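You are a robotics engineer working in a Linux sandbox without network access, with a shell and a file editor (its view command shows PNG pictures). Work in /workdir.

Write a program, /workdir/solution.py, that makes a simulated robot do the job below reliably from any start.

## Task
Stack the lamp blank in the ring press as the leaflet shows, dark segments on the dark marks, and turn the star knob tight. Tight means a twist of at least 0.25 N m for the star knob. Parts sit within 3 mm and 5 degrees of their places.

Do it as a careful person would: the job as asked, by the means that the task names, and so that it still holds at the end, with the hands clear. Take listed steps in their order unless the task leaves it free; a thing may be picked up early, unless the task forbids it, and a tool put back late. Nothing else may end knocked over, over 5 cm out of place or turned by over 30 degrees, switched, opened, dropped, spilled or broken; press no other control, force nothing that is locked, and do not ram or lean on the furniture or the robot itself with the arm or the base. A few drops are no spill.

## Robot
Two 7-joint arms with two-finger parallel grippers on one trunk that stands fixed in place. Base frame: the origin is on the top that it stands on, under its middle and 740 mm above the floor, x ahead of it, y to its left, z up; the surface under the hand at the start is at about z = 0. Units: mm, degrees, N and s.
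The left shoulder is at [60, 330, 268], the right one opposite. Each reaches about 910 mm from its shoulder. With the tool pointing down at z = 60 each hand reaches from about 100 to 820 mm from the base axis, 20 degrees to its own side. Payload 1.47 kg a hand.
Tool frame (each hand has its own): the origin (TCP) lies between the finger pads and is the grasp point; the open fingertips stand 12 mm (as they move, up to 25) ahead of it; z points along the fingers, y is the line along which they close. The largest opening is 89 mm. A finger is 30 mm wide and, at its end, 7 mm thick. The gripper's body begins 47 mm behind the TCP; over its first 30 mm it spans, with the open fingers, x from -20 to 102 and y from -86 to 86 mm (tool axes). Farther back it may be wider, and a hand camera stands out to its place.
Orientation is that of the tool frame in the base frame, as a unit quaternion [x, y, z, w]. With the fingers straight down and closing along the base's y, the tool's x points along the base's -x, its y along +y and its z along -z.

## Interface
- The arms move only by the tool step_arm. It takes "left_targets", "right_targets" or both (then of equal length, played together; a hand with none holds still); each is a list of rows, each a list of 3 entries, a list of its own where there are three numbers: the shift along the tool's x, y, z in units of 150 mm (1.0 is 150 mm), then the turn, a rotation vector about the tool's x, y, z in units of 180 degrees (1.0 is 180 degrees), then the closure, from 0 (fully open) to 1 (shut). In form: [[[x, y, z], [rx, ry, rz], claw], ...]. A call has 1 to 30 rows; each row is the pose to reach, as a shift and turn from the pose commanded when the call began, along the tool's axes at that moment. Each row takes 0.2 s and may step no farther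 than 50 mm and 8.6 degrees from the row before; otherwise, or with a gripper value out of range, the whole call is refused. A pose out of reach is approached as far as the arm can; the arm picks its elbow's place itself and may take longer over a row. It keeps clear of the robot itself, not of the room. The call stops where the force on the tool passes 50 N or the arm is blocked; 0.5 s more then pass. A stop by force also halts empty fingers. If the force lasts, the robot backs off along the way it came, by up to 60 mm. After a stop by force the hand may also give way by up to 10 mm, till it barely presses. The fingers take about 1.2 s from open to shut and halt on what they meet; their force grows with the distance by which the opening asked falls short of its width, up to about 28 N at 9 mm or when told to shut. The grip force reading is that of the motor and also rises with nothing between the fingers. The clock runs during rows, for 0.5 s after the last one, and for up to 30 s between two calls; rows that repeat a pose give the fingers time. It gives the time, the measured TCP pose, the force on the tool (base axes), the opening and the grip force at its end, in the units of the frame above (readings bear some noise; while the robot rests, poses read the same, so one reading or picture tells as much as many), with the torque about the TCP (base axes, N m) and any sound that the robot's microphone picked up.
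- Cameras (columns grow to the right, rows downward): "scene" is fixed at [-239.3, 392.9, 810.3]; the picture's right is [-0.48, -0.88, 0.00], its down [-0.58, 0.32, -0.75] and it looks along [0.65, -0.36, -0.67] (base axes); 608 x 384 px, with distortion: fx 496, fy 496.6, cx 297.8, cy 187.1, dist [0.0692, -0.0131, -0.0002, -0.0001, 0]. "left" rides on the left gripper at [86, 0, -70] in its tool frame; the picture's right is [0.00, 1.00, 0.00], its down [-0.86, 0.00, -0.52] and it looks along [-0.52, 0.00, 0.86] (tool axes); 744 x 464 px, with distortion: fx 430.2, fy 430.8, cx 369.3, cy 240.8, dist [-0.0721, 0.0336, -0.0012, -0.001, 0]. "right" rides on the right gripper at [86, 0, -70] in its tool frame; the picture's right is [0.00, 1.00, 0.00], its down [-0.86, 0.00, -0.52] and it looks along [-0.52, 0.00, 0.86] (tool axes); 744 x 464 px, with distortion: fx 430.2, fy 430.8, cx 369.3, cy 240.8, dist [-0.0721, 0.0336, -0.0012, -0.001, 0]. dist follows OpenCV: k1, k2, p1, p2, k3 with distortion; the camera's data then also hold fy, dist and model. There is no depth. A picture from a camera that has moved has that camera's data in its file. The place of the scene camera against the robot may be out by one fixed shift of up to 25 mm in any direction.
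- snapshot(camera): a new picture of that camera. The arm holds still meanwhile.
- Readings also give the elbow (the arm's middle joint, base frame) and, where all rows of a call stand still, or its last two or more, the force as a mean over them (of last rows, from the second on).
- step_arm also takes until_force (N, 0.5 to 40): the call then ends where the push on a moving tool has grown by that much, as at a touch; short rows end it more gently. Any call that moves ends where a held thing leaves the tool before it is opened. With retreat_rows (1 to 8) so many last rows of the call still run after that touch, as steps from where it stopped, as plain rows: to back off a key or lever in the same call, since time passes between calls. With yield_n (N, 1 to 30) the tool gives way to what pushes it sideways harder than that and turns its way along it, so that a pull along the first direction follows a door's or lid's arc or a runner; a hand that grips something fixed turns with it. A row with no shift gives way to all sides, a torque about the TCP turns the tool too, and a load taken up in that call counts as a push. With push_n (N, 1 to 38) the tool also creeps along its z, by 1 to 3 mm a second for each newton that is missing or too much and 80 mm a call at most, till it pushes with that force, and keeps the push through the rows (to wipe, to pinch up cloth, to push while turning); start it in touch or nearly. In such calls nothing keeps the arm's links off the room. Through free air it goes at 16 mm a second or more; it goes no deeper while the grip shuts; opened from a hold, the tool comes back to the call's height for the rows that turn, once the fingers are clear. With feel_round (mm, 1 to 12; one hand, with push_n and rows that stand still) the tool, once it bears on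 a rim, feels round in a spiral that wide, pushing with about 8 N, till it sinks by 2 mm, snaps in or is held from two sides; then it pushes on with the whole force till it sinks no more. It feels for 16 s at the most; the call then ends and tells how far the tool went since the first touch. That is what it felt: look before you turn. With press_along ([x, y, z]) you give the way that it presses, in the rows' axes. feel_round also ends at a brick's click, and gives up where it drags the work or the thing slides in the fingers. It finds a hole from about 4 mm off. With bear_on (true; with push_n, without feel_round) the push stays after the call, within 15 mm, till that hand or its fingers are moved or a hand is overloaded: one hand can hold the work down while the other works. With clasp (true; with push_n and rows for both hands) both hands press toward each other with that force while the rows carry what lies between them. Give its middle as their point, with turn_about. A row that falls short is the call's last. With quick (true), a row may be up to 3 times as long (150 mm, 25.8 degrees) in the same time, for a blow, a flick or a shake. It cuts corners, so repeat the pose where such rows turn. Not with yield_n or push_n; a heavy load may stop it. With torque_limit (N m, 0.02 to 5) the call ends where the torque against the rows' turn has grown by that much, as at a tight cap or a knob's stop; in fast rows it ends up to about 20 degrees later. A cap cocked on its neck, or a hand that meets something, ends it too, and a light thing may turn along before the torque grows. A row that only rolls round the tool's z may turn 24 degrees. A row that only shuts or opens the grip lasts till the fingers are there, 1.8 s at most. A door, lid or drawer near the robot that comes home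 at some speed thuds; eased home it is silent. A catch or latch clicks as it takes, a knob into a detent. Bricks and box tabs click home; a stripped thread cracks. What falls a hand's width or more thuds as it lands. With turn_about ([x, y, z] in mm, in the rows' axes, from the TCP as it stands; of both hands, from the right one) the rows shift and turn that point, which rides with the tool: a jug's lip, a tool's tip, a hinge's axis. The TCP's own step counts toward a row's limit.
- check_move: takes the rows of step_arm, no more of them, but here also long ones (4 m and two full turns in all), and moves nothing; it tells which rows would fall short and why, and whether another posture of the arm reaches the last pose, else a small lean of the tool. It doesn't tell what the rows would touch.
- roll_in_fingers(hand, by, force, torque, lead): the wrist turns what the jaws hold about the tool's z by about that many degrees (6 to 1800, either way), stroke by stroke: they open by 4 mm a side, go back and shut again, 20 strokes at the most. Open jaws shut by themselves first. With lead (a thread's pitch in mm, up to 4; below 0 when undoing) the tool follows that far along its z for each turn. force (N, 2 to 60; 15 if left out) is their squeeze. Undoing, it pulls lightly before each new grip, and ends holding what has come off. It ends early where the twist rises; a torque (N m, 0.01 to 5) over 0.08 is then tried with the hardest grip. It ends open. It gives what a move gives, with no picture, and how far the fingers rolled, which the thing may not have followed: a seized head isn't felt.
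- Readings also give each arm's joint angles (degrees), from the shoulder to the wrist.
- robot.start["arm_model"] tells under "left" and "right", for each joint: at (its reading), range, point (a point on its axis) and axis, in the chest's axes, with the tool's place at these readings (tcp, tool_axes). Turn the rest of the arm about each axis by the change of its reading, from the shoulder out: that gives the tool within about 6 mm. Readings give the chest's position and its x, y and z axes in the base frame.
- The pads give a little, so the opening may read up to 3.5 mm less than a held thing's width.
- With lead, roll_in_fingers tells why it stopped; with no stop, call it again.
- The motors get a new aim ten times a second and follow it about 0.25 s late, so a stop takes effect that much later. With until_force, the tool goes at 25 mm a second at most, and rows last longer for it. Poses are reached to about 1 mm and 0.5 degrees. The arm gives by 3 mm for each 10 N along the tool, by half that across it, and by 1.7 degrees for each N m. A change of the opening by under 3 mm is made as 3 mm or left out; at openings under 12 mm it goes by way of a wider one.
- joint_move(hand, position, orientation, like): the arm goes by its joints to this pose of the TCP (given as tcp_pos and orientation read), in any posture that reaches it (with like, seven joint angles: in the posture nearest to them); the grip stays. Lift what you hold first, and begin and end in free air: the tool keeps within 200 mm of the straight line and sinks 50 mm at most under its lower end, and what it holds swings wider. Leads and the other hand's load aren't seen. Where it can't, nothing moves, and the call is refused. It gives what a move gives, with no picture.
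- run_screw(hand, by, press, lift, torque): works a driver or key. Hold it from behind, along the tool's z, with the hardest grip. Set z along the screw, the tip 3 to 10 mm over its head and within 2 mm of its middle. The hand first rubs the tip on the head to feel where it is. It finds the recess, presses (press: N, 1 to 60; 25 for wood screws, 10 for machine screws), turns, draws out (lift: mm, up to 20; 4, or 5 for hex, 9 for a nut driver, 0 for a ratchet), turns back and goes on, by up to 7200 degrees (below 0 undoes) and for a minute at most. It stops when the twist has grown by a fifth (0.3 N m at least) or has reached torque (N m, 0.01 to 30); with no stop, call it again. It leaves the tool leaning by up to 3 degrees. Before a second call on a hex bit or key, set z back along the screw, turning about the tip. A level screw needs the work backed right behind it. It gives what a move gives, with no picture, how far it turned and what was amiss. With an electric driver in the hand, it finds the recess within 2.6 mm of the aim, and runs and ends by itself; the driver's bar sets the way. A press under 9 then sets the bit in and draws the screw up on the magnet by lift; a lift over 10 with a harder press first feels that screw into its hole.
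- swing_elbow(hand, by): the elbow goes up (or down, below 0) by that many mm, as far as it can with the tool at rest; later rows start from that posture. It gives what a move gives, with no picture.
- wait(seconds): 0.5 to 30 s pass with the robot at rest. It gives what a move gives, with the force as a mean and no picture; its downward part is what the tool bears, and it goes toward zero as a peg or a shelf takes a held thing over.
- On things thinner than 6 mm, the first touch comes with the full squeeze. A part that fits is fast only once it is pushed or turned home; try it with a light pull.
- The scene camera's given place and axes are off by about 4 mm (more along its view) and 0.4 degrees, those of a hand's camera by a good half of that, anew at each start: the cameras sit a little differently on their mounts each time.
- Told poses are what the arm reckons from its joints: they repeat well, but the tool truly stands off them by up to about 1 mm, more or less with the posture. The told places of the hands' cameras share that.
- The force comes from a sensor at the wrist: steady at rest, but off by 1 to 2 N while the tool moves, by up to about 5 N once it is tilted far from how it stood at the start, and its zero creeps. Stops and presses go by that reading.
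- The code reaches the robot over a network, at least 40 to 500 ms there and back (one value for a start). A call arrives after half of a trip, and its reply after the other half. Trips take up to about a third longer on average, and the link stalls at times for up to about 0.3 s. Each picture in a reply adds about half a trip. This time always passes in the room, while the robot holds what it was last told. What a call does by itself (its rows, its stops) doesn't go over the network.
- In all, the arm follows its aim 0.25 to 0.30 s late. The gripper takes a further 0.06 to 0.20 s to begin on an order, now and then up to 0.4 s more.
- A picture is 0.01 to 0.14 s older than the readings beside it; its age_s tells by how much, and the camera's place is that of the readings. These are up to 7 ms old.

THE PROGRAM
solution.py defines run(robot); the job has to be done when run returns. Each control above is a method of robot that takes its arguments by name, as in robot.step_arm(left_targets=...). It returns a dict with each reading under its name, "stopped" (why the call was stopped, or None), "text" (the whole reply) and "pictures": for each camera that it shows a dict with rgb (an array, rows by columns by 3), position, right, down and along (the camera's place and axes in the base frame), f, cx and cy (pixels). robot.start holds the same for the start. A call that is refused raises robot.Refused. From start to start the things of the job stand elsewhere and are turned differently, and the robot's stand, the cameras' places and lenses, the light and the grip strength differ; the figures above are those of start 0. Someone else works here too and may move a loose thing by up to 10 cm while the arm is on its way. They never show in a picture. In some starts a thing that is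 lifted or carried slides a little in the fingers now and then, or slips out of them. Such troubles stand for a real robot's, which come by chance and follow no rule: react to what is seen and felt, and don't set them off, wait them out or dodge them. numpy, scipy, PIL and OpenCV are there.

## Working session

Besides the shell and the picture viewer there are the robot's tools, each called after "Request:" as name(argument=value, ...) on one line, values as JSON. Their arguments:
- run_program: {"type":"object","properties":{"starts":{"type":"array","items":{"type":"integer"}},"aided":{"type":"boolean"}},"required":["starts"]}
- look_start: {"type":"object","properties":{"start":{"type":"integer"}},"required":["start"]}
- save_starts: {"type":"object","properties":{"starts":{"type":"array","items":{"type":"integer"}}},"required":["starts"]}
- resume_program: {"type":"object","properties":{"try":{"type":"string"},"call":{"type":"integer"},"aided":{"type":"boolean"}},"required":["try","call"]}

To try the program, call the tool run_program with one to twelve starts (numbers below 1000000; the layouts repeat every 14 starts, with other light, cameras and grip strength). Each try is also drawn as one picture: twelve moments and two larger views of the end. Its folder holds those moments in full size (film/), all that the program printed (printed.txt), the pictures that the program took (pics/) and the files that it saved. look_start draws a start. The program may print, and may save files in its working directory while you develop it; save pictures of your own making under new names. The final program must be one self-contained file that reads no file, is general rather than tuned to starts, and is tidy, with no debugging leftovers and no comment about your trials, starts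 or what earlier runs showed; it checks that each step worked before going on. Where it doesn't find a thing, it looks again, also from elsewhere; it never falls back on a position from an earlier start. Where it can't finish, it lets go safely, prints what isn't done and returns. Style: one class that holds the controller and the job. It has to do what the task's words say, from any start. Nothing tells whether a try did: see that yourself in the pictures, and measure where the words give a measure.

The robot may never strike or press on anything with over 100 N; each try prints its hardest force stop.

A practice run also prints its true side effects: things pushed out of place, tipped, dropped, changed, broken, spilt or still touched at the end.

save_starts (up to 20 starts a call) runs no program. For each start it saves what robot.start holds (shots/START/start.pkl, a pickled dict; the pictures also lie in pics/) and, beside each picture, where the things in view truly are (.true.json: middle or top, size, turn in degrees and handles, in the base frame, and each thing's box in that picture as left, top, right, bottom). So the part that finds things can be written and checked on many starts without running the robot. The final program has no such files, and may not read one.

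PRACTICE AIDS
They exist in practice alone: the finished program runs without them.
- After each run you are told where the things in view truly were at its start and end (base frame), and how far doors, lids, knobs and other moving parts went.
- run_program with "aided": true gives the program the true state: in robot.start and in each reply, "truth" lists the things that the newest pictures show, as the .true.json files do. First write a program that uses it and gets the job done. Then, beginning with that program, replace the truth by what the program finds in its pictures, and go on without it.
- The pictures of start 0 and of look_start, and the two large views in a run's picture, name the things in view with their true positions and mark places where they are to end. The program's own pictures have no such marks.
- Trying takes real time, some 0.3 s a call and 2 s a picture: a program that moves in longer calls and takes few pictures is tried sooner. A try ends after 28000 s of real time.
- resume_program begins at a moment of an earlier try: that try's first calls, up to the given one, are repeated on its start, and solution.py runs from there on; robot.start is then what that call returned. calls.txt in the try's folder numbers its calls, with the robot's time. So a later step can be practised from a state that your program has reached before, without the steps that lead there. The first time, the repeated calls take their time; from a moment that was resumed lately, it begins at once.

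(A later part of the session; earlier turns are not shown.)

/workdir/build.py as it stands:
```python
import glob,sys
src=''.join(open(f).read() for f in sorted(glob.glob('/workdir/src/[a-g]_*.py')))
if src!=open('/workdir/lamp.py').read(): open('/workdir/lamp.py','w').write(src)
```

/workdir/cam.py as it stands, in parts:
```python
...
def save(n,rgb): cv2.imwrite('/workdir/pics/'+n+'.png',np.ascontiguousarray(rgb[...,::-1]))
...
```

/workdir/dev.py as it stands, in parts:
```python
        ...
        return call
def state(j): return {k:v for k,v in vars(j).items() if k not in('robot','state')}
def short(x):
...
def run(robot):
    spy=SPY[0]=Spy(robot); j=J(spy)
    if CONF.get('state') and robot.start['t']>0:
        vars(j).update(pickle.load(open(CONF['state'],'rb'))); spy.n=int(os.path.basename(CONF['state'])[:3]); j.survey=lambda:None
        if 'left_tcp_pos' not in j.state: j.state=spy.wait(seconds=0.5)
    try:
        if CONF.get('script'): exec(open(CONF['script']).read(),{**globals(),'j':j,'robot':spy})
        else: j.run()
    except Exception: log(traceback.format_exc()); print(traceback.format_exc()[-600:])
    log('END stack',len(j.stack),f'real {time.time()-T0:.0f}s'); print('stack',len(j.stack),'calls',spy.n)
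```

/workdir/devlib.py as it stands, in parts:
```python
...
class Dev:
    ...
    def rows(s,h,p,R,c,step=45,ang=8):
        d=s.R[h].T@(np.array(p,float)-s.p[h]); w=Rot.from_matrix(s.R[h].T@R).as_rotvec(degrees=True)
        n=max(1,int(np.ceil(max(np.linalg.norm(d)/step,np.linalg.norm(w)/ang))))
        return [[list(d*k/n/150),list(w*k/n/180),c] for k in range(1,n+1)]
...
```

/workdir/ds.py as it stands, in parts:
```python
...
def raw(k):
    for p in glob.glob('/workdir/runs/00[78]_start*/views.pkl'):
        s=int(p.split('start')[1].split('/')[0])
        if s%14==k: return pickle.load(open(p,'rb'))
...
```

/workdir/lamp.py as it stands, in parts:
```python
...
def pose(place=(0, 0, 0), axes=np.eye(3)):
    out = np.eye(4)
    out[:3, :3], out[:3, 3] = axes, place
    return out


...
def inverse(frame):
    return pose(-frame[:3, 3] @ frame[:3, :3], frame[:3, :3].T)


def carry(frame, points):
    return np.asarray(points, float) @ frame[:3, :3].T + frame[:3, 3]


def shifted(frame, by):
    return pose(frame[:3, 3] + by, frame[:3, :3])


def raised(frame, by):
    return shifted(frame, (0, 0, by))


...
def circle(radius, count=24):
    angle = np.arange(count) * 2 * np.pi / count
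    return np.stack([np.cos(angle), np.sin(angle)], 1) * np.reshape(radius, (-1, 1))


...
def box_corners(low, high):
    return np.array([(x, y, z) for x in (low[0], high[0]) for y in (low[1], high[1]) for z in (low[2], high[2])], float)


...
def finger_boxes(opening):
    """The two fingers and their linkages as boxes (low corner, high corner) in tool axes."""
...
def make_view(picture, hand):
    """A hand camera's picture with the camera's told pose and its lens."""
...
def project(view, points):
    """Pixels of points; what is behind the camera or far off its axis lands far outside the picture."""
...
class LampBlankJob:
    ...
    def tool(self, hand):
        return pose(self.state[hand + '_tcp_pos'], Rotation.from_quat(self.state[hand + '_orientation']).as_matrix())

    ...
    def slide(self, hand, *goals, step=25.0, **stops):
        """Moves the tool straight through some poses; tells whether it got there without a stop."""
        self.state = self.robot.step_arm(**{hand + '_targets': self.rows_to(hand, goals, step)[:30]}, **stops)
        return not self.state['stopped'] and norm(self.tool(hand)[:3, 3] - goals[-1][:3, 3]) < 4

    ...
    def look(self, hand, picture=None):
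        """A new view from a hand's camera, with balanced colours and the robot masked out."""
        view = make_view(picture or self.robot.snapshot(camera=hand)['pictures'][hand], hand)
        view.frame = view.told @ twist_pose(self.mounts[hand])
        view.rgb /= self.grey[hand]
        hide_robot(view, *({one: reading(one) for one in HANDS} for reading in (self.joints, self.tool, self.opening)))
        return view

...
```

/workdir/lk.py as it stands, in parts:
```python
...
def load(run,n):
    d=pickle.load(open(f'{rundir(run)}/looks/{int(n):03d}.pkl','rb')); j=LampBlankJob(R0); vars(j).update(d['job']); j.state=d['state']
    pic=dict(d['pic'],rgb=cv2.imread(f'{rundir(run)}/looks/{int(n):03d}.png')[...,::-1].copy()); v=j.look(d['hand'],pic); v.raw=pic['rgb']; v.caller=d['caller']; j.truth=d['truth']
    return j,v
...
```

```bash
cd /workdir && grep -v "joint . \|^  upd\|look " runs/010_start6/log.txt | sed 's/M\[[^]]*\]//; s/the force on the tool changed by as much as was asked//' | sed -n '15,400p' | grep -v "step_ . [0-9]*  p" | cut -c1-200; tail -22 runs/010_start12/log.txt | cut -c1-220
```

```text
=== state 14 stack 0 loose 14 unseen 369
 plan_transfer[[dark segment(510.3,218.0,-0.0 y100.5 t0.0) dark segment(277.3,651.2,0.0 y79.1 t0.0) dark segment(224.3,387.9,0.0 y-87.8 t0.0) dark segment(107.8,627.1,0.0 y-102.1 t0.0)]] -> plan[right
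pick(plan[right dark segment(510.3,218.0,-0.0 y100.5 t0.0) lean36 w30.0 play18 c52 spotNone]) real23
  #20 t37 step_ r 11 {'until_force': 6} p[501.4 216.7  38.7] F[ 0.3 -0.3  0. ]  op48.0 g0.1  
 fit_hold change [-0.6 -0.1  0.1 -0.  -0.   0. ] world (509.2,217.2,62.4 y100.7 t0.0) true [509.0, 218.0, 76.0] yaw100 tilt0
 pick -> True [13s]
put(None) real35
 fit_hold change [-0.8 -0.  -0.8 -0.  -0.   0. ] world (297.0,149.7,49.9 y-90.0 t0.2) true [295.0, 150.0, 63.0] yaw-90 tilt0
 press_in[view] -> (296.5,209.9,0.7 y-90.1 t0.0)
  #30 t54 step_ r 5 {'until_force': 8.0} p[302.4 149.   68.7] F[ 0.  -0.4  0. ]  op30.1 g28.2  
  #31 t57 step_ r 12 {'until_force': 4.0} p[303.2 150.5  56.6] F[-0.7 -1.7  2.9]  op30.1 g28.6  
 touch_down[right (302.5,150.2,57.8 y179.7 t143.7)] -> -1.18 [4s]
 put -> None [17s]
=== state 34 stack 1 loose 13 unseen 369
 plan_transfer[[dark segment(277.3,651.2,0.0 y79.1 t0.0) dark segment(224.3,387.9,0.0 y-87.8 t0.0) dark segment(107.8,627.1,0.0 y-102.1 t0.0)]] -> plan[left dark segment(277.3,651.2,0.0 y79.1 t0.0) le
pick(plan[left dark segment(277.3,651.2,0.0 y79.1 t0.0) lean36 w30.0 play18 c69 spotNone]) real52
  #40 t71 step_ l 11 {'until_force': 6} p[269.1 651.1  39.1] F[0.1 0.1 0.3]  op47.7 g0.0  
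 fit_hold change [-1.   1.2  1.4 -0.   0.   0. ] world (276.5,647.4,60.8 y78.2 t0.1) true [277.0, 648.0, 76.0] yaw78 tilt0
 pick -> True [10s]
put(None) real63
 fit_hold change [ 0.4  1.3 -0.3 -0.  -0.   0. ] world (356.7,211.1,50.7 y0.0 t0.7) true [359.0, 210.0, 65.0] yaw0 tilt1
 press_in[view] -> (292.7,210.8,-0.9 y-90.1 t0.0)
  #51 t89 step_ l 5 {'until_force': 8.0} p[354.7 218.2  69.1] F[-0.1 -0.1  0.3]  op30.1 g28.2  
  #52 t92 step_ l 12 {'until_force': 4.0} p[355.4 218.4  56.9] F[-0.2  0.2  0.8]  op30.1 g27.5 STOP stopped in row 12 (left hand):  
 touch_down[left (355.1,218.6,57.4 y-90.1 t143.9)] -> -0.47 [4s]
 put -> None [17s]
=== state 55 stack 2 loose 12 unseen 369
 plan_transfer[[dark segment(224.3,387.9,0.0 y-87.8 t0.0) dark segment(107.8,627.1,0.0 y-102.1 t0.0)]] -> plan[left dark segment(107.8,627.1,0.0 y-102.1 t0.0) lean36 w30.0 play18 c89 spotNone]
pick(plan[left dark segment(107.8,627.1,0.0 y-102.1 t0.0) lean36 w30.0 play18 c89 spotNone]) real79
  #63 t110 step_ l 10 {'until_force': 6} p[115.6 627.5  39.6] F[0.2 0.2 0.8]  op48.0 g0.1  
 fit_hold change [-0.4  1.1  0.3 -0.   0.   0. ] world (108.3,629.6,60.9 y-102.2 t0.0) true [108.0, 628.0, 74.0] yaw-102 tilt0
 pick -> True [11s]
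put(None) real90
 fit_hold change [-1.2 -0.4  0.9  0.   0.  -0. ] world (234.8,209.2,48.3 y179.8 t0.2) true [234.0, 210.0, 63.0] yaw-180 tilt0
 press_in[view] -> (296.2,209.2,-0.6 y-90.0 t0.0)
  #74 t128 step_ l 5 {'until_force': 8.0} p[235.4 202.7  70.5] F[0.1 0.2 0.3]  op30.1 g28.1  
  #75 t131 step_ l 12 {'until_force': 4.0} p[235.3 202.1  58.1] F[-0.1  0.   1.2]  op30.1 g28.0 STOP stopped in row 12 (left hand):  
 touch_down[left (235.3,202.5,59.1 y90.2 t144.1)] -> -1.01 [4s]
 put -> None [17s]
=== state 78 stack 3 loose 11 unseen 369
 plan_transfer[[dark segment(224.3,387.9,0.0 y-87.8 t0.0)]] -> plan[left dark segment(224.3,387.9,0.0 y-87.8 t0.0) lean38 w30 play18 c215 spot(90.0,-120.0,0.0 y90.0 t0.0)]
pick(plan[left dark segment(224.3,387.9,0.0 y-87.8 t0.0) lean38 w30 play18 c215 spot(90.0,-120.0,0.0 y90.0 t0.0)]) real108
  #86 t149 step_ l 10 {'until_force': 6} p[231.5 389.3  33.3] F[-0.2 -0.1  0.3]  op48.0 g0.0  
 fit_hold change [-1.5  1.9  1.8  0.   0.4  0. ] world (223.4,391.3,60.4 y-87.9 t0.4) true [223.0, 389.0, 76.0] yaw-88 tilt0
 pick -> True [12s]
put((90.0,-120.0,0.0 y90.0 t0.0)) real120
 fit_hold change [-1.2 -0.7  2.  -0.   0.   0. ] world (90.2,-118.5,32.9 y89.9 t0.0) true [92.0, -116.0, 49.0] yaw90 tilt2
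  #101 t176 step_ l 5 {'until_force': 8.0} p[  82.8 -119.2   49.1] F[0.1 0.3 0.2]  op30.1 g28.1  
  #102 t179 step_ l 12 {'until_force': 4.0} p[  82.2 -118.9   36.4] F[ 0.4 -0.3  0.7]  op30.1 g27.7 STOP stopped in row 12 (left hand):  
 touch_down[left (82.4,-118.8,38.1 y-0.1 t142.6)] -> -1.68 [4s]
 put -> None [27s]
=== state 105 stack 3 loose 11 unseen 369
 plan_transfer[[dark segment(90.0,-120.0,0.0 y90.0 t0.0)]] -> plan[left dark segment(90.0,-120.0,0.0 y90.0 t0.0) lean36 w30.0 play18 c80 spotNone]
pick(plan[left dark segment(90.0,-120.0,0.0 y90.0 t0.0) lean36 w30.0 play18 c80 spotNone]) real147
  #114 t201 step_ l 11 {'until_force': 6} p[  98.4 -117.1   40. ] F[0.1 0.  0.4]  op48.0 g0.1  
 fit_hold change [-1.4  1.3  1.7 -0.   0.   0. ] world (90.2,-115.4,58.6 y89.6 t0.1) true [91.0, -116.0, 74.0] yaw89 tilt0
 pick -> True [14s]
put(None) real161
 fit_hold change [ 0.2  0.9 -0.6 -0.  -0.   0. ] world (294.7,270.7,50.6 y89.8 t0.0) true [295.0, 269.0, 66.0] yaw89 tilt0
 press_in[view] -> (294.6,211.8,-1.4 y-89.9 t0.0)
  #125 t219 step_ l 5 {'until_force': 8.0} p[302.1 270.1  69.4] F[ 0.1 -0.1  0. ]  op30.1 g27.6  
  #126 t223 step_ l 12 {'until_force': 4.0} p[301.7 269.5  57.3] F[0.1 0.2 0.4]  op30.1 g28.1 STOP stopped in row 12 (left hand):  
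 touch_down[left (301.9,269.7,58.2 y179.8 t144.1)] -> -0.94 [4s]
 put -> None [19s]
=== state 129 stack 4 loose 10 unseen 364
 plan_transfer[[pale segment(479.8,-158.8,-0.0 y42.2 t0.0) pale segment(463.2,145.4,-0.0 y-104.1 t0.0) pale segment(220.1,16.4,0.0 y-55.9 t0.0) pale segment(168.5,-219.0,-0.0 y28.4 t0.0)]] -> plan[rig
pick(plan[right pale segment(479.8,-158.8,-0.0 y42.2 t0.0) lean36 w30.0 play18 c40 spotNone]) real180
  #134 t237 step_ r 11 {'until_force': 6} p[ 484.2 -163.1   39.1] F[-0.2 -0.2  0.2]  op48.0 g0.0  
 fit_hold change [-0.8  0.1  0.3 -0.   0.   0. ] world (479.3,-158.7,61.3 y42.5 t0.0) true [478.0, -158.0, 75.0] yaw42 tilt0
 pick -> True [10s]
put(None) real191
 fit_hold change [-0.4 -0.3  1.  -0.  -0.   0. ] world (342.8,256.7,49.6 y44.5 t0.2) true [341.0, 258.0, 64.0] yaw44 tilt0
 press_in[view] -> (296.0,208.8,0.0 y-90.1 t0.0)
  #146 t254 step_ r 9 {'until_force': 6} p[348.1 250.6  69.4] F[-0.2 -0.1  0. ]  op30.1 g27.8  
  #147 t256 step_ r 3 {'until_force': 6} p[343.  247.4  68.9] F[ 0.1 -0.4 -0.2]  op30.1 g27.6  
  #148 t259 step_ r 11 {'until_force': 4.0} p[343.2 247.1  57.3] F[-0.1 -0.1  0.5]  op30.1 g27.9  
 touch_down[right (343.5,246.7,59.1 y134.5 t144.0)] -> -1.77
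 put -> None [18s]
=== state 151 stack 5 loose 9 unseen 364
 plan_transfer[[pale segment(463.2,145.4,-0.0 y-104.1 t0.0) pale segment(220.1,16.4,0.0 y-55.9 t0.0) pale segment(168.5,-219.0,-0.0 y28.4 t0.0)]] -> plan[right pale segment(220.1,16.4,0.0 y-55.9 t0.0)
pick(plan[right pale segment(220.1,16.4,0.0 y-55.9 t0.0) lean36 w30.0 play18 c39 spotNone]) real209
  #159 t275 step_ r 10 {'until_force': 6} p[227.6  20.4  39. ] F[ 0.  -0.4 -0.1]  op48.0 g0.0  
 fit_hold change [-0.4 -0.7  0.5 -0.  -0.   0. ] world (222.4,16.3,61.4 y-55.8 t0.1) true [221.0, 16.0, 75.0] yaw-56 tilt0
 pick -> True [11s]
put(None) real220
 fit_hold change [-0.3  0.4 -0.4  0.  -0.  -0. ] world (249.6,164.1,49.3 y-134.9 t0.2) true [248.0, 165.0, 63.0] yaw-135 tilt0
 press_in[view] -> (296.1,209.0,0.2 y-90.1 t0.0)
  #168 t288 step_ r 9 {'until_force': 6} p[254.  157.6  67.4] F[-0.1 -0.3 -0.1]  op30.1 g27.4  
  #169 t290 step_ r 3 {'until_force': 6} p[258.3 162.5  68.1] F[ 0.1 -0.3 -0.4]  op30.1 g27.7  
  #170 t293 step_ r 11 {'until_force': 4.0} p[257.8 162.5  56.9] F[ 0.1 -0.3  0.6]  op30.1 g27.2 STOP stopped in row 11 (right hand):  
 touch_down[right (258.2,162.2,57.9 y134.8 t143.9)] -> -0.95
 put -> None [15s]
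=== state 173 stack 6 loose 8 unseen 364
 plan_transfer[[pale segment(463.2,145.4,-0.0 y-104.1 t0.0) pale segment(168.5,-219.0,-0.0 y28.4 t0.0)]] -> plan[right pale segment(463.2,145.4,-0.0 y-104.1 t0.0) lean36 w30.0 play18 c82 spotNone]
pick(plan[right pale segment(463.2,145.4,-0.0 y-104.1 t0.0) lean36 w30.0 play18 c82 spotNone]) real236
  #180 t310 step_ r 11 {'until_force': 6} p[455.6 147.9  39. ] F[ 0.4  0.1 -0.1]  op48.0 g0.1  
 fit_hold change [-0.5 -0.1  0.8 -0.  -0.  -0. ] world (461.4,146.4,61.3 y-104.1 t0.1) true [462.0, 147.0, 75.0] yaw-104 tilt0
 pick -> True [11s]
put(None) real247
 fit_hold change [-0.2  0.8 -0.4  0.  -0.  -0. ] world (342.4,163.1,50.4 y-45.2 t0.4) true [342.0, 164.0, 64.0] yaw-45 tilt0
 press_in[view] -> (295.5,209.6,0.2 y-90.1 t0.0)
  #188 t322 step_ r 9 {'until_force': 6} p[336.9 158.6  67.5] F[ 0.3 -0.2 -0.3]  op30.1 g28.0  
  #189 t324 step_ r 3 {'until_force': 6} p[333.2 162.3  68.6] F[ 0.4 -0.1 -0.3]  op30.1 g28.2  
  #190 t327 step_ r 11 {'until_force': 4.0} p[332.9 163.   57.2] F[ 0.9 -0.1  3.2]  op30.1 g27.9  
 touch_down[right (333.0,162.6,58.2 y45.0 t144.1)] -> -1.02
 put -> None [14s]
=== state 193 stack 7 loose 7 unseen 364
 plan_transfer[[pale segment(168.5,-219.0,-0.0 y28.4 t0.0)]] -> plan[left pale segment(168.5,-219.0,-0.0 y28.4 t0.0) lean36 w30.0 play18 c265 spotNone]
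pick(plan[left pale segment(168.5,-219.0,-0.0 y28.4 t0.0) lean36 w30.0 play18 c265 spotNone]) real261
  #209 t360 step_ l 11 {'until_force': 6} p[ 163.8 -211.2   38.9] F[ 0.4 -0.3 -0.3]  op48.0 g0.0  
 fit_hold change [ 0.5  0.2  0.5  0.  -0.  -0. ] world (166.3,-217.9,62.0 y28.1 t0.2) true [167.0, -218.0, 75.0] yaw28 tilt0
 pick -> True [19s]
put(None) real280
 fit_hold change [-0.8 -0.3  1.2  0.  -0.  -0. ] world (248.7,257.1,48.5 y135.1 t0.2) true [247.0, 256.0, 56.0] yaw135 tilt4
 press_in[view] -> (295.6,208.4,-1.7 y-90.0 t0.0)
  #222 t379 step_ l 9 {'until_force': 6} p[243.6 249.2  88.4] F[ 0.3 -0.2 -0.7]  op30.1 g28.0 STOP stopped in row 3 (left hand):  
  #223 t380 step_ l 9 {'until_force': 6} p[243.9 249.   87.5] F[ 0.4 -0.8 -0.4]  op30.1 g27.7 STOP stopped in row 3 (left hand):  
  #224 t382 step_ l 5 {'until_force': 8.0} p[244.1 249.   86.4] F[ 0.4 -0.4 -0.7]  op30.1 g27.8 STOP stopped in row 3 (left hand):  
 touch_down[left (247.6,245.1,56.9 y44.9 t143.9)] -> 29.54
END stack 7 real 297s
  #190 t268 joint r  dq0 p[356.9  59.9  86.2] F[ 0.1 -0.1  0.2] M[ 3.  2. -4.] op70.7 g0.1  
  #191 t272 joint r  dq3 p[212.2 120.3 107.6] F[ 0.6 -0.4  0.1] M[ 3.  9. -6.] op70.7 g0.2  
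  #192 look right by pick
  upd shoulder disc(206.2,118.9,-0.0 y-0.8 t0.0) by 0.5 true [205.0, 119.0, 18.0] yaw17 tilt0
  #193 t273 step_ r 1  p[211.6 119.5  85.5] F[0.3 0.1 0.4] M[-1.  3. -1.] op70.7 g0.1  
  #194 t275 step_ r 10 {'until_force': 6} p[211.6 119.8  45.1] F[ 0.4 -0.6  0.4] M[ 6.  3. -7.] op70.7 g0.1  
  #195 t277 step_ r 1  p[211.6 120.   45.5] F[ 0.4 -0.3  0.5] M[ 1.  2. -9.] op51.7 g23.0  
  #196 t279 step_ r 5  p[211.5 119.8 107.4] F[ 0.4 -0.5 -1. ] M[ 6.  0. -7.] op51.7 g23.0  
  #197 look right by check_hold
 fit_hold change [0.1 0.2 1.9 0.  0.  0. ] world (204.8,118.9,60.5 y-0.8 t0.0) true [205.0, 118.0, 80.0] yaw17 tilt0
 pick -> True [13s]
put(None) real224
  #198 t280 joint r  dq0 p[336.5  75.8 175.8] F[ 0.6 -0.4 -1.5] M[ 3.  7. -4.] op51.7 g22.8  
  #199 t281 joint r  dq1 p[437.9   5.3 262.9] F[ 0.6 -0.4 -1.4] M[0. 8. 1.] op51.7 g22.5  
  #200 t283 joint r  dq1 p[446.7 -58.4 247.6] F[ 0.6 -0.4 -1.4] M[2. 7. 0.] op51.7 g22.2  
  #201 look right by check_hold
 fit_hold change [-0.3 -0.4 -0.3  0.   0.   0. ] world (441.1,-55.3,200.7 y-40.1 t0.2) true [441.0, -55.0, 220.0] yaw-22 tilt0
 press_in[view] -> (441.1,-55.2,-0.0 y-0.2 t0.0)
  #202 t285 step_ r 2  p[446.2 -58.6 214.9] F[ 0.5 -0.5 -1.1] M[1. 4. 1.] op51.7 g22.5  
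  #203 t286 step_ r 23 {'until_force': 8.0} p[447.2 -58.5 205.4] F[ 1.  -0.4 -1.4] M[ 2. 11.  3.] op51.2 g22.1 STOP stopped in row 4 (right hand): the force on the tool changed by as much as was asked 
 touch_down[right (446.6,-58.2,90.9 y149.9 t139.2)] -> 114.50
END stack 8 real 232s
```

View /workdir/runs/010_start6/film.png

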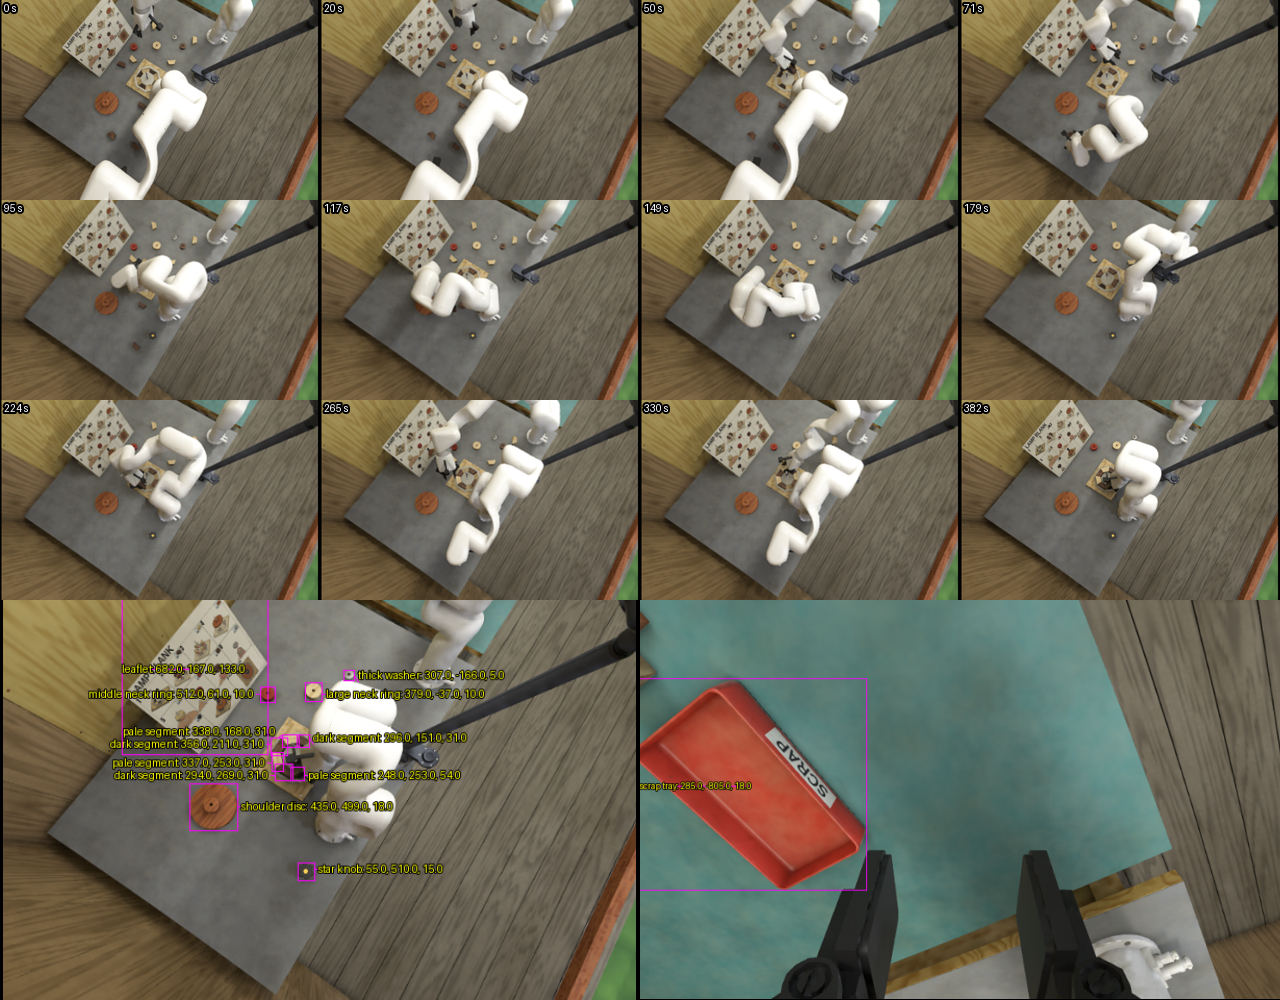

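```bash
cd /workdir && ls runs/010_start6/looks | tail -4; python3 lk.py 010_start6 212 220 010_start12:197 010_start12:201; sed -n '/#209/,$p' runs/010_start6/log.txt | cut -c1-150
```

```text
212.pkl
212.png
220.pkl
220.png
  #209 t360 step_ l 11 {'until_force': 6} p[ 163.8 -211.2   38.9] F[ 0.4 -0.3 -0.3] M[ 1.  3. -1.] op48.0 g0.0  
  #210 t361 step_ l 1  p[ 163.3 -211.3   39. ] F[ 0.3 -0.3  0.5] M[ 4.  3. -1.] op30.1 g27.5  
  #211 t363 step_ l 5  p[ 162.8 -210.7  101.1] F[-0.1 -0.1 -0.1] M[ 3. -1.  1.] op30.1 g27.8  
  #212 look left by check_hold
 fit_hold change [ 0.5  0.2  0.5  0.  -0.  -0. ] world (166.3,-217.9,62.0 y28.1 t0.2) true [167.0, -218.0, 75.0] yaw28 tilt0
 pick -> True [19s]
put(None) real280
  #213 t365 joint l  dq3 p[ 171.  -205.   103.4] F[ 0.2 -0.3 -0.3] M[4. 3. 0.] op30.1 g28.1  
  #214 t367 joint l  dq2 p[ 291.3 -187.1  267. ] F[-0.1 -0.7 -0.2] M[7. 0. 6.] op30.1 g28.0  
  #215 t369 joint l  dq1 p[405.7 -50.5 326.2] F[ 0.4 -0.7 -0.3] M[3. 3. 6.] op30.1 g28.0  
  #216 t371 joint l  dq0 p[432.  136.3 262.5] F[ 0.  -0.5  0.2] M[3. 7. 6.] op30.1 g28.3  
  #217 t372 joint l  dq28 p[330.6 288.7 196.2] F[ 0.3 -0.6 -0.5] M[8. 1. 7.] op30.1 g28.2  
  #218 t375 joint l  dq3 p[215.4 278.7 136.7] F[ 0.6 -0.7 -0.8] M[11.  5.  8.] op30.1 g27.6  
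  #219 t376 step_ l 3  p[243.2 251.3  89.1] F[ 0.4 -0.4 -0.3] M[4. 4. 5.] op30.1 g27.7  
  #220 look left by check_hold
 fit_hold change [-0.8 -0.3  1.2  0.  -0.  -0. ] world (248.7,257.1,48.5 y135.1 t0.2) true [247.0, 256.0, 56.0] yaw135 tilt4
 press_in[view] -> (295.6,208.4,-1.7 y-90.0 t0.0)
  #221 t378 step_ l 1  p[243.7 248.9  89.2] F[ 0.3 -0.1 -0.6] M[1. 3. 4.] op30.1 g28.6  
  #222 t379 step_ l 9 {'until_force': 6} p[243.6 249.2  88.4] F[ 0.3 -0.2 -0.7] M[4. 1. 3.] op30.1 g28.0 STOP stopped in row 3 (left hand): the force 
  #223 t380 step_ l 9 {'until_force': 6} p[243.9 249.   87.5] F[ 0.4 -0.8 -0.4] M[9. 4. 7.] op30.1 g27.7 STOP stopped in row 3 (left hand): the force 
  #224 t382 step_ l 5 {'until_force': 8.0} p[244.1 249.   86.4] F[ 0.4 -0.4 -0.7] M[6. 2. 6.] op30.1 g27.8 STOP stopped in row 3 (left hand): the forc
 touch_down[left (247.6,245.1,56.9 y44.9 t143.9)] -> 29.54
END stack 7 real 297s
```

View /workdir/pics/a.png

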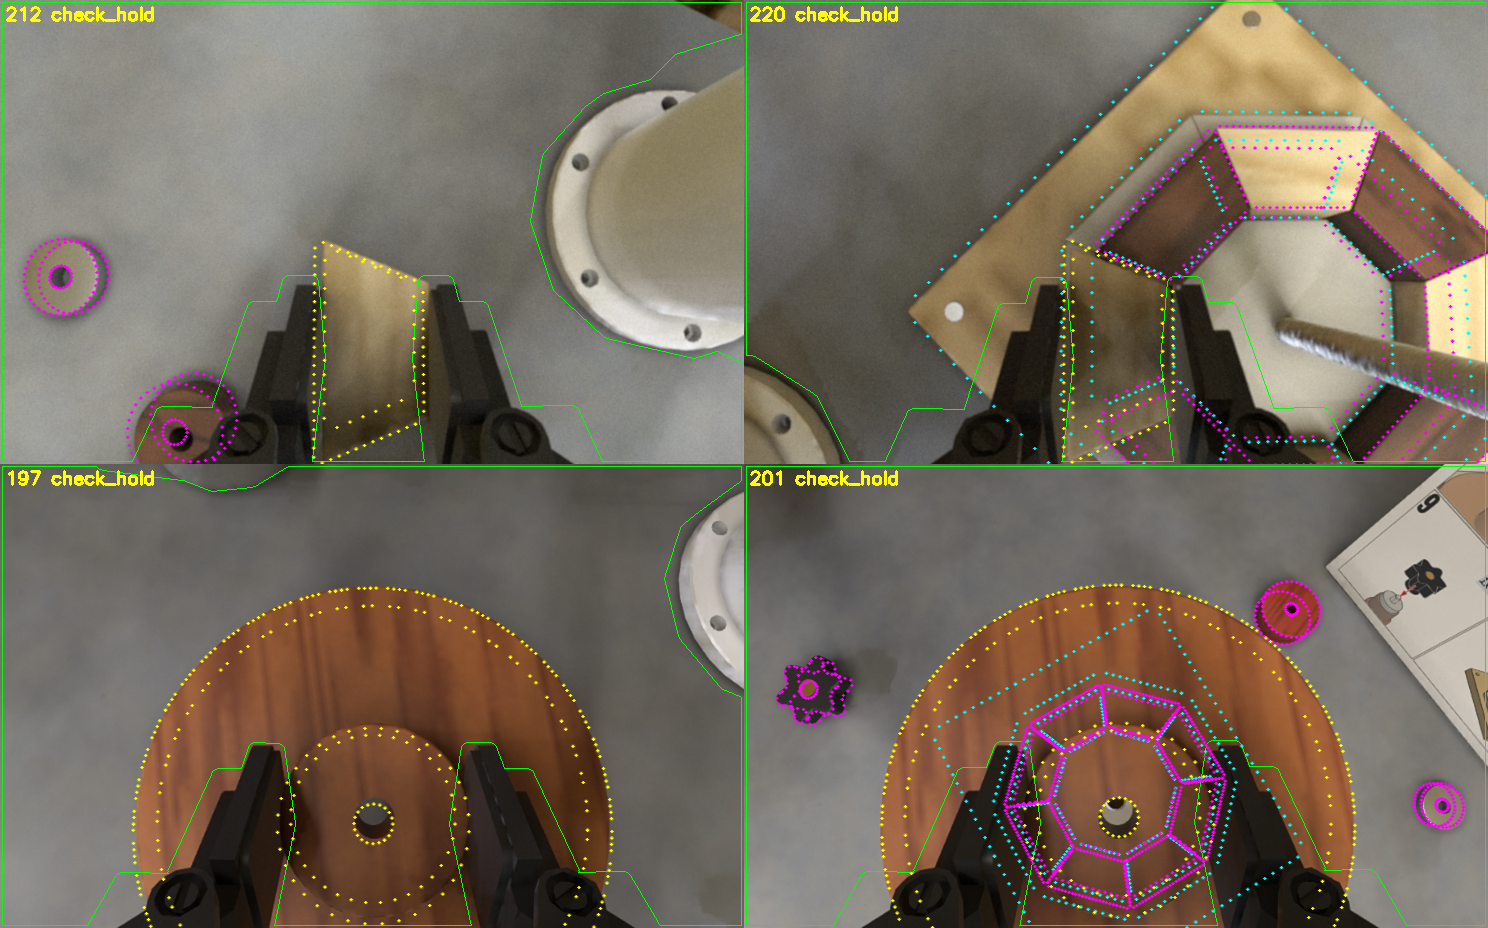

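```bash
cd /workdir && python3 - <<'E'
from lk import *
ims=[]
for r,n in (('010_start6',212),('010_start6',220),('010_start12',201)):
    j,v=load(r,n); im=(np.clip(v.raw/255.*1.6,0,1)**0.6*255).astype(np.uint8)
    L=np.log(cv2.GaussianBlur(v.rgb,(0,0),1.0)+0.05); g=np.sqrt(sum(cv2.Sobel(L,-1,a,1-a,ksize=3)**2 for a in (0,1)))/8
    g=np.clip(g*4000,0,255).astype(np.uint8)
    ims.append(np.vstack([cv2.resize(i[225:,250:500],None,fx=2.2,fy=2.2,interpolation=cv2.INTER_CUBIC) for i in (im,g)]))
save('a',np.hstack(ims))
E
```

```text
(no output)
```

View /workdir/pics/a.png

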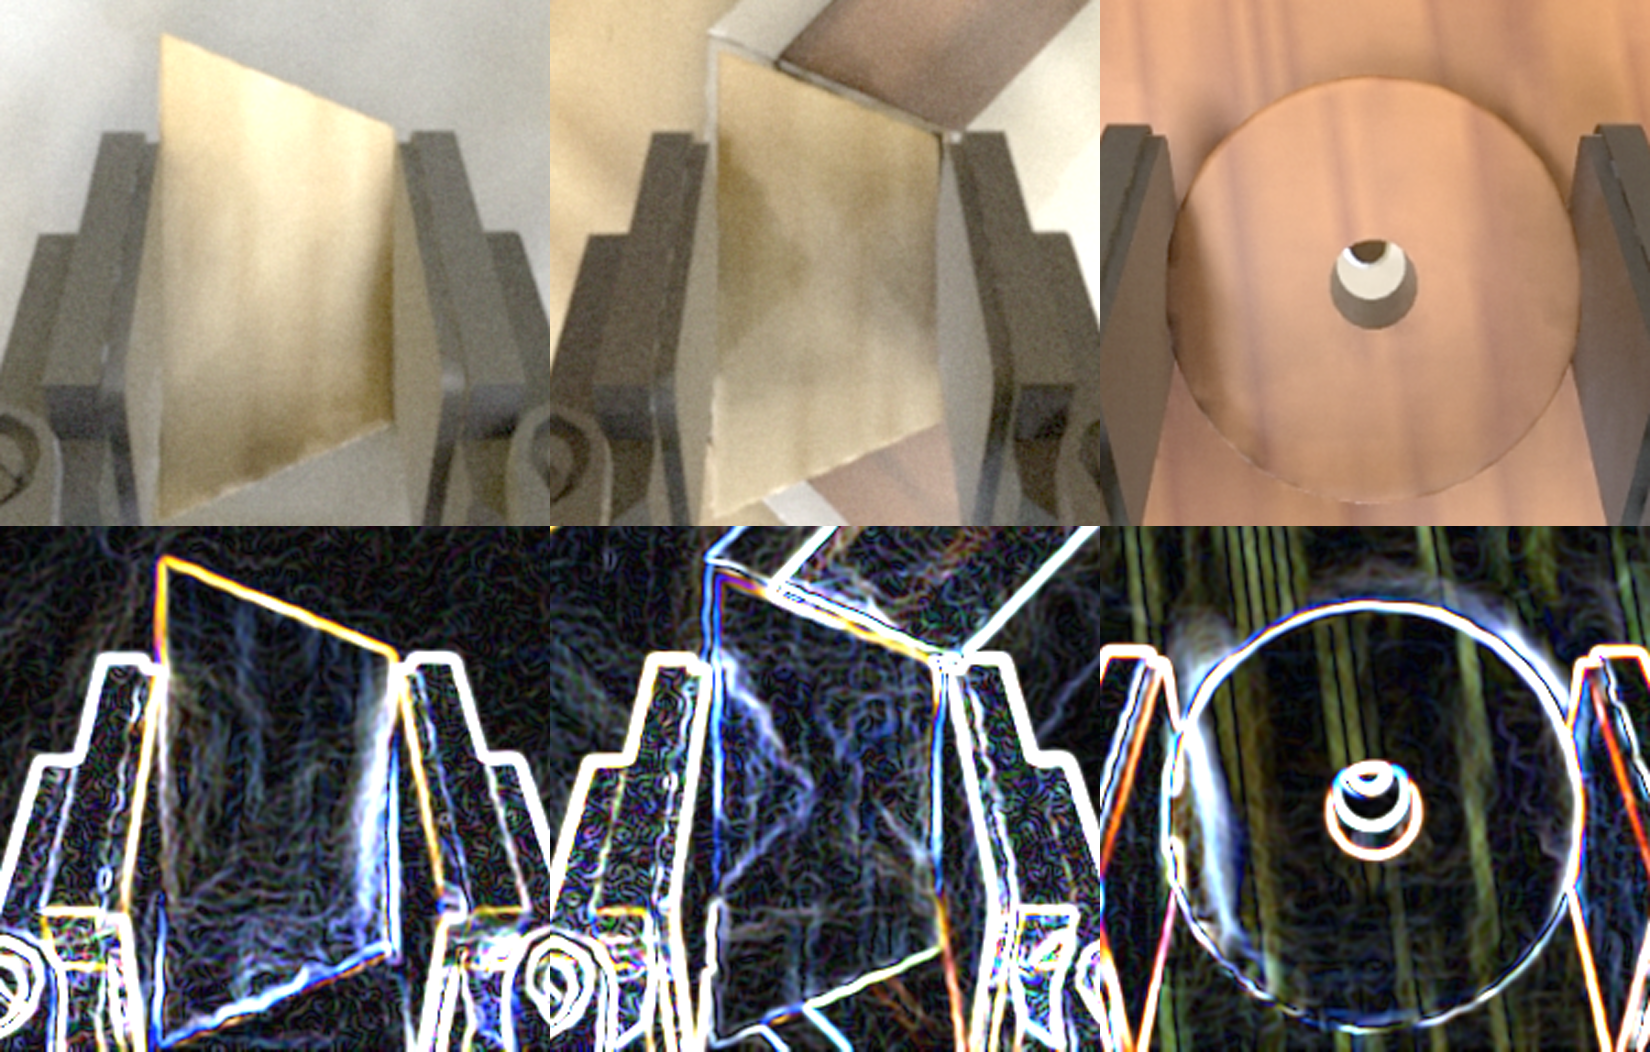

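```bash
cd /workdir && ls runs/010_start12/states | tail -2; cp runs/010_start12/looks/201.pkl /tmp/l201.pkl; cat > s1.py <<'E'
d=pickle.load(open('/tmp/l201.pkl','rb')); vars(j).update(d['job']); h='right'
def still(n): return {h+'_targets':[[[0,0,0],[0,0,0],j.closure[h]]]*n}
T=j.tool(h); down=list(-T[2,:3])
j.slide(h,shifted(T,(1.5,1,4)))
j.look(h)
j.slide(h,raised(j.tool(h),-8),step=1.2,until_force=4)
j.state=robot.step_arm(**still(5),push_n=8,feel_round=4,press_along=down)
log(j.state['text'])
j.look(h)
for k in range(6):
    j.slide(h,raised(j.tool(h),-20),step=5,until_force=10)
j.look(h)
E
echo '{"state":"/workdir/runs/010_start12/states/185.pkl","script":"/workdir/s1.py"}' > conf.json; ls runs/010_start12/states/185.pkl; tail -3 runs/010_start12/calls.txt
```

```text
162.pkl
188.pkl
201 282.9 s snapshot
202 284.8 s step_arm
203 286.2 s step_armls: cannot access 'runs/010_start12/states/185.pkl': No such file or directory
```

```bash
cd /workdir && echo '{"state":"/workdir/runs/010_start12/states/188.pkl","script":"/workdir/s1.py"}' > conf.json
```

```text
(no output)
```

Request:
resume_program(try="010_start12", call=203, aided=true)

```text
start 12: the program ran to its end; ended at 287 s after 2 calls; force stops 0; side effects: lamp shoulder is still touched; picture: runs/011_start12/film.png
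truly, at the start (base frame, mm): dark segment middle [406.0, -228.0, 13.0], turned 120.0 degrees; pale segment middle [606.0, -12.0, 13.0], turned -95.0 degrees; dark segment middle [158.0, -143.0, 13.0], turned 60.0 degrees; pale segment middle [486.0, 147.0, 13.0], turned 44.0 degrees; dark segment middle [260.0, -81.0, 13.0], turned 113.0 degrees; pale segment middle [594.0, 85.0, 13.0], turned -46.0 degrees; dark segment middle [75.0, -100.0, 13.0], turned 179.0 degrees; pale segment middle [802.0, -96.0, 13.0], turned 170.0 degrees; shoulder disc middle [205.0, 119.0, 18.0], turned 17.0 degrees; large neck ring middle [681.0, 28.0, 10.0], turned 106.0 degrees; middle neck ring middle [385.0, 149.0, 10.0], turned -69.0 degrees; small neck ring middle [637.0, -122.0, 10.0], turned -164.0 degrees; thick washer middle [589.0, 172.0, 5.0], turned -96.0 degrees; star knob middle [249.0, -227.0, 15.0], turned -160.0 degrees; leaflet middle [566.0, 322.0, 133.0], turned 5.0 degrees
truly, at the end (base frame, mm): dark segment middle [500.0, -56.0, 31.0], turned 90.0 degrees; pale segment middle [398.0, -98.0, 31.0], turned -45.0 degrees; dark segment middle [440.0, -115.0, 31.0], turned 0.0 degrees; pale segment middle [482.0, -98.0, 31.0], turned 45.0 degrees; dark segment middle [440.0, 5.0, 31.0], turned 180.0 degrees; pale segment middle [397.0, -12.0, 31.0], turned -135.0 degrees; dark segment middle [380.0, -54.0, 31.0], turned -90.0 degrees; pale segment middle [483.0, -13.0, 31.0], turned 135.0 degrees; shoulder disc middle [442.0, -54.0, 182.0], turned -21.0 degrees; large neck ring middle [681.0, 28.0, 10.0], turned 106.0 degrees; middle neck ring middle [385.0, 149.0, 10.0], turned -69.0 degrees; small neck ring middle [637.0, -122.0, 10.0], turned -164.0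 degrees; thick washer middle [589.0, 172.0, 5.0], turned -96.0 degrees; star knob middle [249.0, -227.0, 15.0], turned -160.0 degrees; leaflet middle [566.0, 322.0, 133.0], turned 5.0 degrees
 line 5, in <module>
  File "/workdir/dev.py", line 60, in look
    LOOKS.append(pickle.dumps(dict(n=r.n,hand=hand,caller=sys._getframe(1).f_code.co_name,pic={k:x for k,x in r.pic.items() if k!='rgb'},job=state(s),state={k:x for k,x in s.state.items() if k not in('pictures','text')},truth=r.truth)))
                 ~~~~~~~~~~~~^^^^^^^^^^^^^^^^^^^^^^^^^^^^^^^^^^^^^^^^^^^^^^^^^^^^^^^^^^^^^^^^^^^^^^^^^^^^^^^^^^^^^^^^^^^^^^^^^^^^^^^^^^^^^^^^^^^^^^^^^^^^^^^^^^^^^^^^^^^^^^^^^^^^^^^^^^^^^^^^^^^^^^^^^^^^^^^^^^^^^^^^^^^^^^^^^^^^^^^^^^^^^^
AttributeError: Can't get local object 'run.<locals>.<lambda>'

stack 8 calls 190
```

```bash
cd /workdir; cut -c1-900 runs/011*/log.txt | grep -v "^left_\|^right_\|^chest"
```

```text
  #189 t287 step_ r 1  p[447.9 -57.4 209.5] F[ 0.5 -0.2 -1.3] M[0. 5. 2.] op51.2 g22.7  
Traceback (most recent call last):
  File "/workdir/dev.py", line 100, in run
    if CONF.get('script'): exec(open(CONF['script']).read(),{**globals(),'j':j,'robot':spy})
                           ~~~~^^^^^^^^^^^^^^^^^^^^^^^^^^^^^^^^^^^^^^^^^^^^^^^^^^^^^^^^^^^^^
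  File "<string>", line 5, in <module>
  File "/workdir/dev.py", line 60, in look
    LOOKS.append(pickle.dumps(dict(n=r.n,hand=hand,caller=sys._getframe(1).f_code.co_name,pic={k:x for k,x in r.pic.items() if k!='rgb'},job=state(s),state={k:x for k,x in s.state.items() if k not in('pictures','text')},truth=r.truth)))
                 ~~~~~~~~~~~~^^^^^^^^^^^^^^^^^^^^^^^^^^^^^^^^^^^^^^^^^^^^^^^^^^^^^^^^^^^^^^^^^^^^^^^^^^^^^^^^^^^^^^^^^^^^^^^^^^^^^^^^^^^^^^^^^^^^^^^^^^^^^^^^^^^^^^^^^^^^^^^^^^^^^^^^^^^^^^^^^^^^^^^^^^^^^^^^^^^^^^^^^^^^^^^^^^^^^^^^^^^^^^
AttributeError: Can't get local object 'run.<locals>.<lambda>'

END stack 8 real 187s
```

```bash
cd /workdir && sed -i "s/if k not in('robot','state')}/if k not in('robot','state','survey')}/; s/print(traceback.format_exc()\[-600:\])/print(traceback.format_exc()[-200:])/" dev.py
```

```text
(no output)
```

Request:
resume_program(try="010_start12", call=203, aided=false)

```text
start 12: the program ran to its end; ended at 306 s after 12 calls; force stops 0; side effects: lamp shoulder is still touched; picture: runs/012_start12/film.png
truly, at the start (base frame, mm): dark segment middle [406.0, -228.0, 13.0], turned 120.0 degrees; pale segment middle [606.0, -12.0, 13.0], turned -95.0 degrees; dark segment middle [158.0, -143.0, 13.0], turned 60.0 degrees; pale segment middle [486.0, 147.0, 13.0], turned 44.0 degrees; dark segment middle [260.0, -81.0, 13.0], turned 113.0 degrees; pale segment middle [594.0, 85.0, 13.0], turned -46.0 degrees; dark segment middle [75.0, -100.0, 13.0], turned 179.0 degrees; pale segment middle [802.0, -96.0, 13.0], turned 170.0 degrees; shoulder disc middle [205.0, 119.0, 18.0], turned 17.0 degrees; large neck ring middle [681.0, 28.0, 10.0], turned 106.0 degrees; middle neck ring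 middle [385.0, 149.0, 10.0], turned -69.0 degrees; small neck ring middle [637.0, -122.0, 10.0], turned -164.0 degrees; thick washer middle [589.0, 172.0, 5.0], turned -96.0 degrees; star knob middle [249.0, -227.0, 15.0], turned -160.0 degrees; leaflet middle [566.0, 322.0, 133.0], turned 5.0 degrees
truly, at the end (base frame, mm): dark segment middle [500.0, -56.0, 31.0], turned 90.0 degrees; pale segment middle [398.0, -98.0, 31.0], turned -45.0 degrees; dark segment middle [440.0, -115.0, 31.0], turned 0.0 degrees; pale segment middle [482.0, -98.0, 31.0], turned 45.0 degrees; dark segment middle [440.0, 5.0, 31.0], turned 180.0 degrees; pale segment middle [397.0, -12.0, 31.0], turned -135.0 degrees; dark segment middle [380.0, -54.0, 31.0], turned -90.0 degrees; pale segment middle [483.0, -13.0, 31.0], turned 135.0 degrees; shoulder disc middle [439.0, -55.0, 62.0], turned -16.0 degrees; large neck ring middle [681.0, 28.0, 10.0], turned 106.0 degrees; middle neck ring middle [385.0, 149.0, 10.0], turned -69.0 degrees; small neck ring middle [637.0, -122.0, 10.0], turned -164.0 degrees; thick washer middle [589.0, 172.0, 5.0], turned -96.0 degrees; star knob middle [249.0, -227.0, 15.0], turned -160.0 degrees; leaflet middle [566.0, 322.0, 133.0], turned 5.0 degrees
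stack 8 calls 200
```

```bash
cd /workdir; cut -c1-700 runs/012*/log.txt | grep -v "^left_\|^right_\|^chest"
```

```text
  #189 t287 step_ r 1  p[447.9 -57.4 209.5] F[ 0.5 -0.2 -1.3] M[0. 5. 2.] op51.2 g22.7  
  #190 look right by <module>
  #191 t289 step_ r 7 {'until_force': 4} p[448.3 -57.8 205.8] F[ 1.3 -0.2  0.4] M[-3. 11.  6.] op51.2 g22.9 STOP stopped in row 7 (right hand): the force on the tool changed by as much as was asked 
  #192 t298 step_ r 5 {'push_n': 8, 'feel_round': 4, 'press_along': [np.float64(-0.6517661712962871), np.float64(0.004021171226196912), np.float64(0.7584093143782905)]} p[445.8 -58.3 125.5] F[ 0.7 -0.4 -1.3] M[-5.  3.  4.] op50.8 g21.0  the right tool went since the first touch: [-2.8, -0.7, -80.1]
t: 298.5
right joints allow a turn about the tool's z of: [330.0, -40.0]
the right tool went since the first touch: [-2.8, -0.7, -80.1]
  #193 look right by <module>
  #194 t300 step_ r 4 {'until_force': 10} p[445.8 -58.1 105.7] F[ 1.  -0.4 -1. ] M[-3.  1.  3.] op50.8 g21.5  
  #195 t302 step_ r 5 {'until_force': 10} p[445.9 -58.1  89.1] F[-1.3 -0.9  6.1] M[-23.  18.  -6.] op50.8 g20.8  
  #196 t303 step_ r 5 {'until_force': 10} p[445.7 -58.3  88.6] F[ 0.7 -0.1 -1.5] M[-2.  8.  5.] op50.3 g20.7 STOP stopped in row 3 (right hand): the force on the tool changed by as much as was asked 
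  #197 t304 step_ r 5 {'until_force': 10} p[446.2 -58.3  87.1] F[ 0.6 -0.7  0.4] M[-5. 17.  7.] op50.3 g20.3 STOP stopped in row 3 (right hand): the force on the tool changed by as much as was asked 
  #198 t305 step_ r 4 {'until_force': 10} p[446.1 -58.5  87. ] F[ 0.5 -0.8  0.4] M[-5. 15.  5.] op50.3 g19.9 STOP stopped in row 2 (right hand): the force on the tool changed by as much as was asked 
  #199 t306 step_ r 4 {'until_force': 10} p[445.7 -58.6  86.4] F[ 0.7 -0.6 -0.9] M[ 2. 11.  2.] op50.3 g19.9 STOP stopped in row 3 (right hand): the force on the tool changed by as much as was asked 
  #200 look right by <module>
END stack 8 real 24s
```

```bash
cd /workdir
python3 - <<'E'
from lk import *
from ds import raw
ims=[]
for k,i in ((0,0),(0,1),(5,1)):
    r=raw(k)[i]; v=make_view(r['pic'],r['hand']); T=pose(r['pose'][0],Rotation.from_quat(r['pose'][1]).as_matrix()); op=r['op'][r['hand']]
    print(inverse(T)@v.told)
    im=(np.clip(r['pic']['rgb']/255.*1.3,0,1)**0.7*255).astype(np.uint8); S=2.4
    im=cv2.resize(im[290:,60:700],None,fx=S,fy=S,interpolation=cv2.INTER_CUBIC)
    for b in finger_boxes(op)[:2]:
        for u in project(v,carry(T,box_corners(*b))): cv2.circle(im,tuple(((u-(60,290)+.5)*S-.5).astype(int)),3,(255,0,0),-1)
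    ims.append(im)
save('a',np.vstack(ims))
E
```

```text
[[ -0.    -0.86  -0.52  84.7 ]
 [  1.    -0.    -0.     0.16]
 [ -0.    -0.52   0.86 -69.7 ]
 [  0.     0.     0.     1.  ]]
[[ -0.    -0.85  -0.52  86.2 ]
 [  1.    -0.    -0.    -0.2 ]
 [ -0.    -0.52   0.85 -71.2 ]
 [  0.     0.     0.     1.  ]]
[[  0.    -0.86  -0.52  85.7 ]
 [  1.     0.    -0.    -0.5 ]
 [  0.    -0.52   0.86 -71.5 ]
 [  0.     0.     0.     1.  ]]
```

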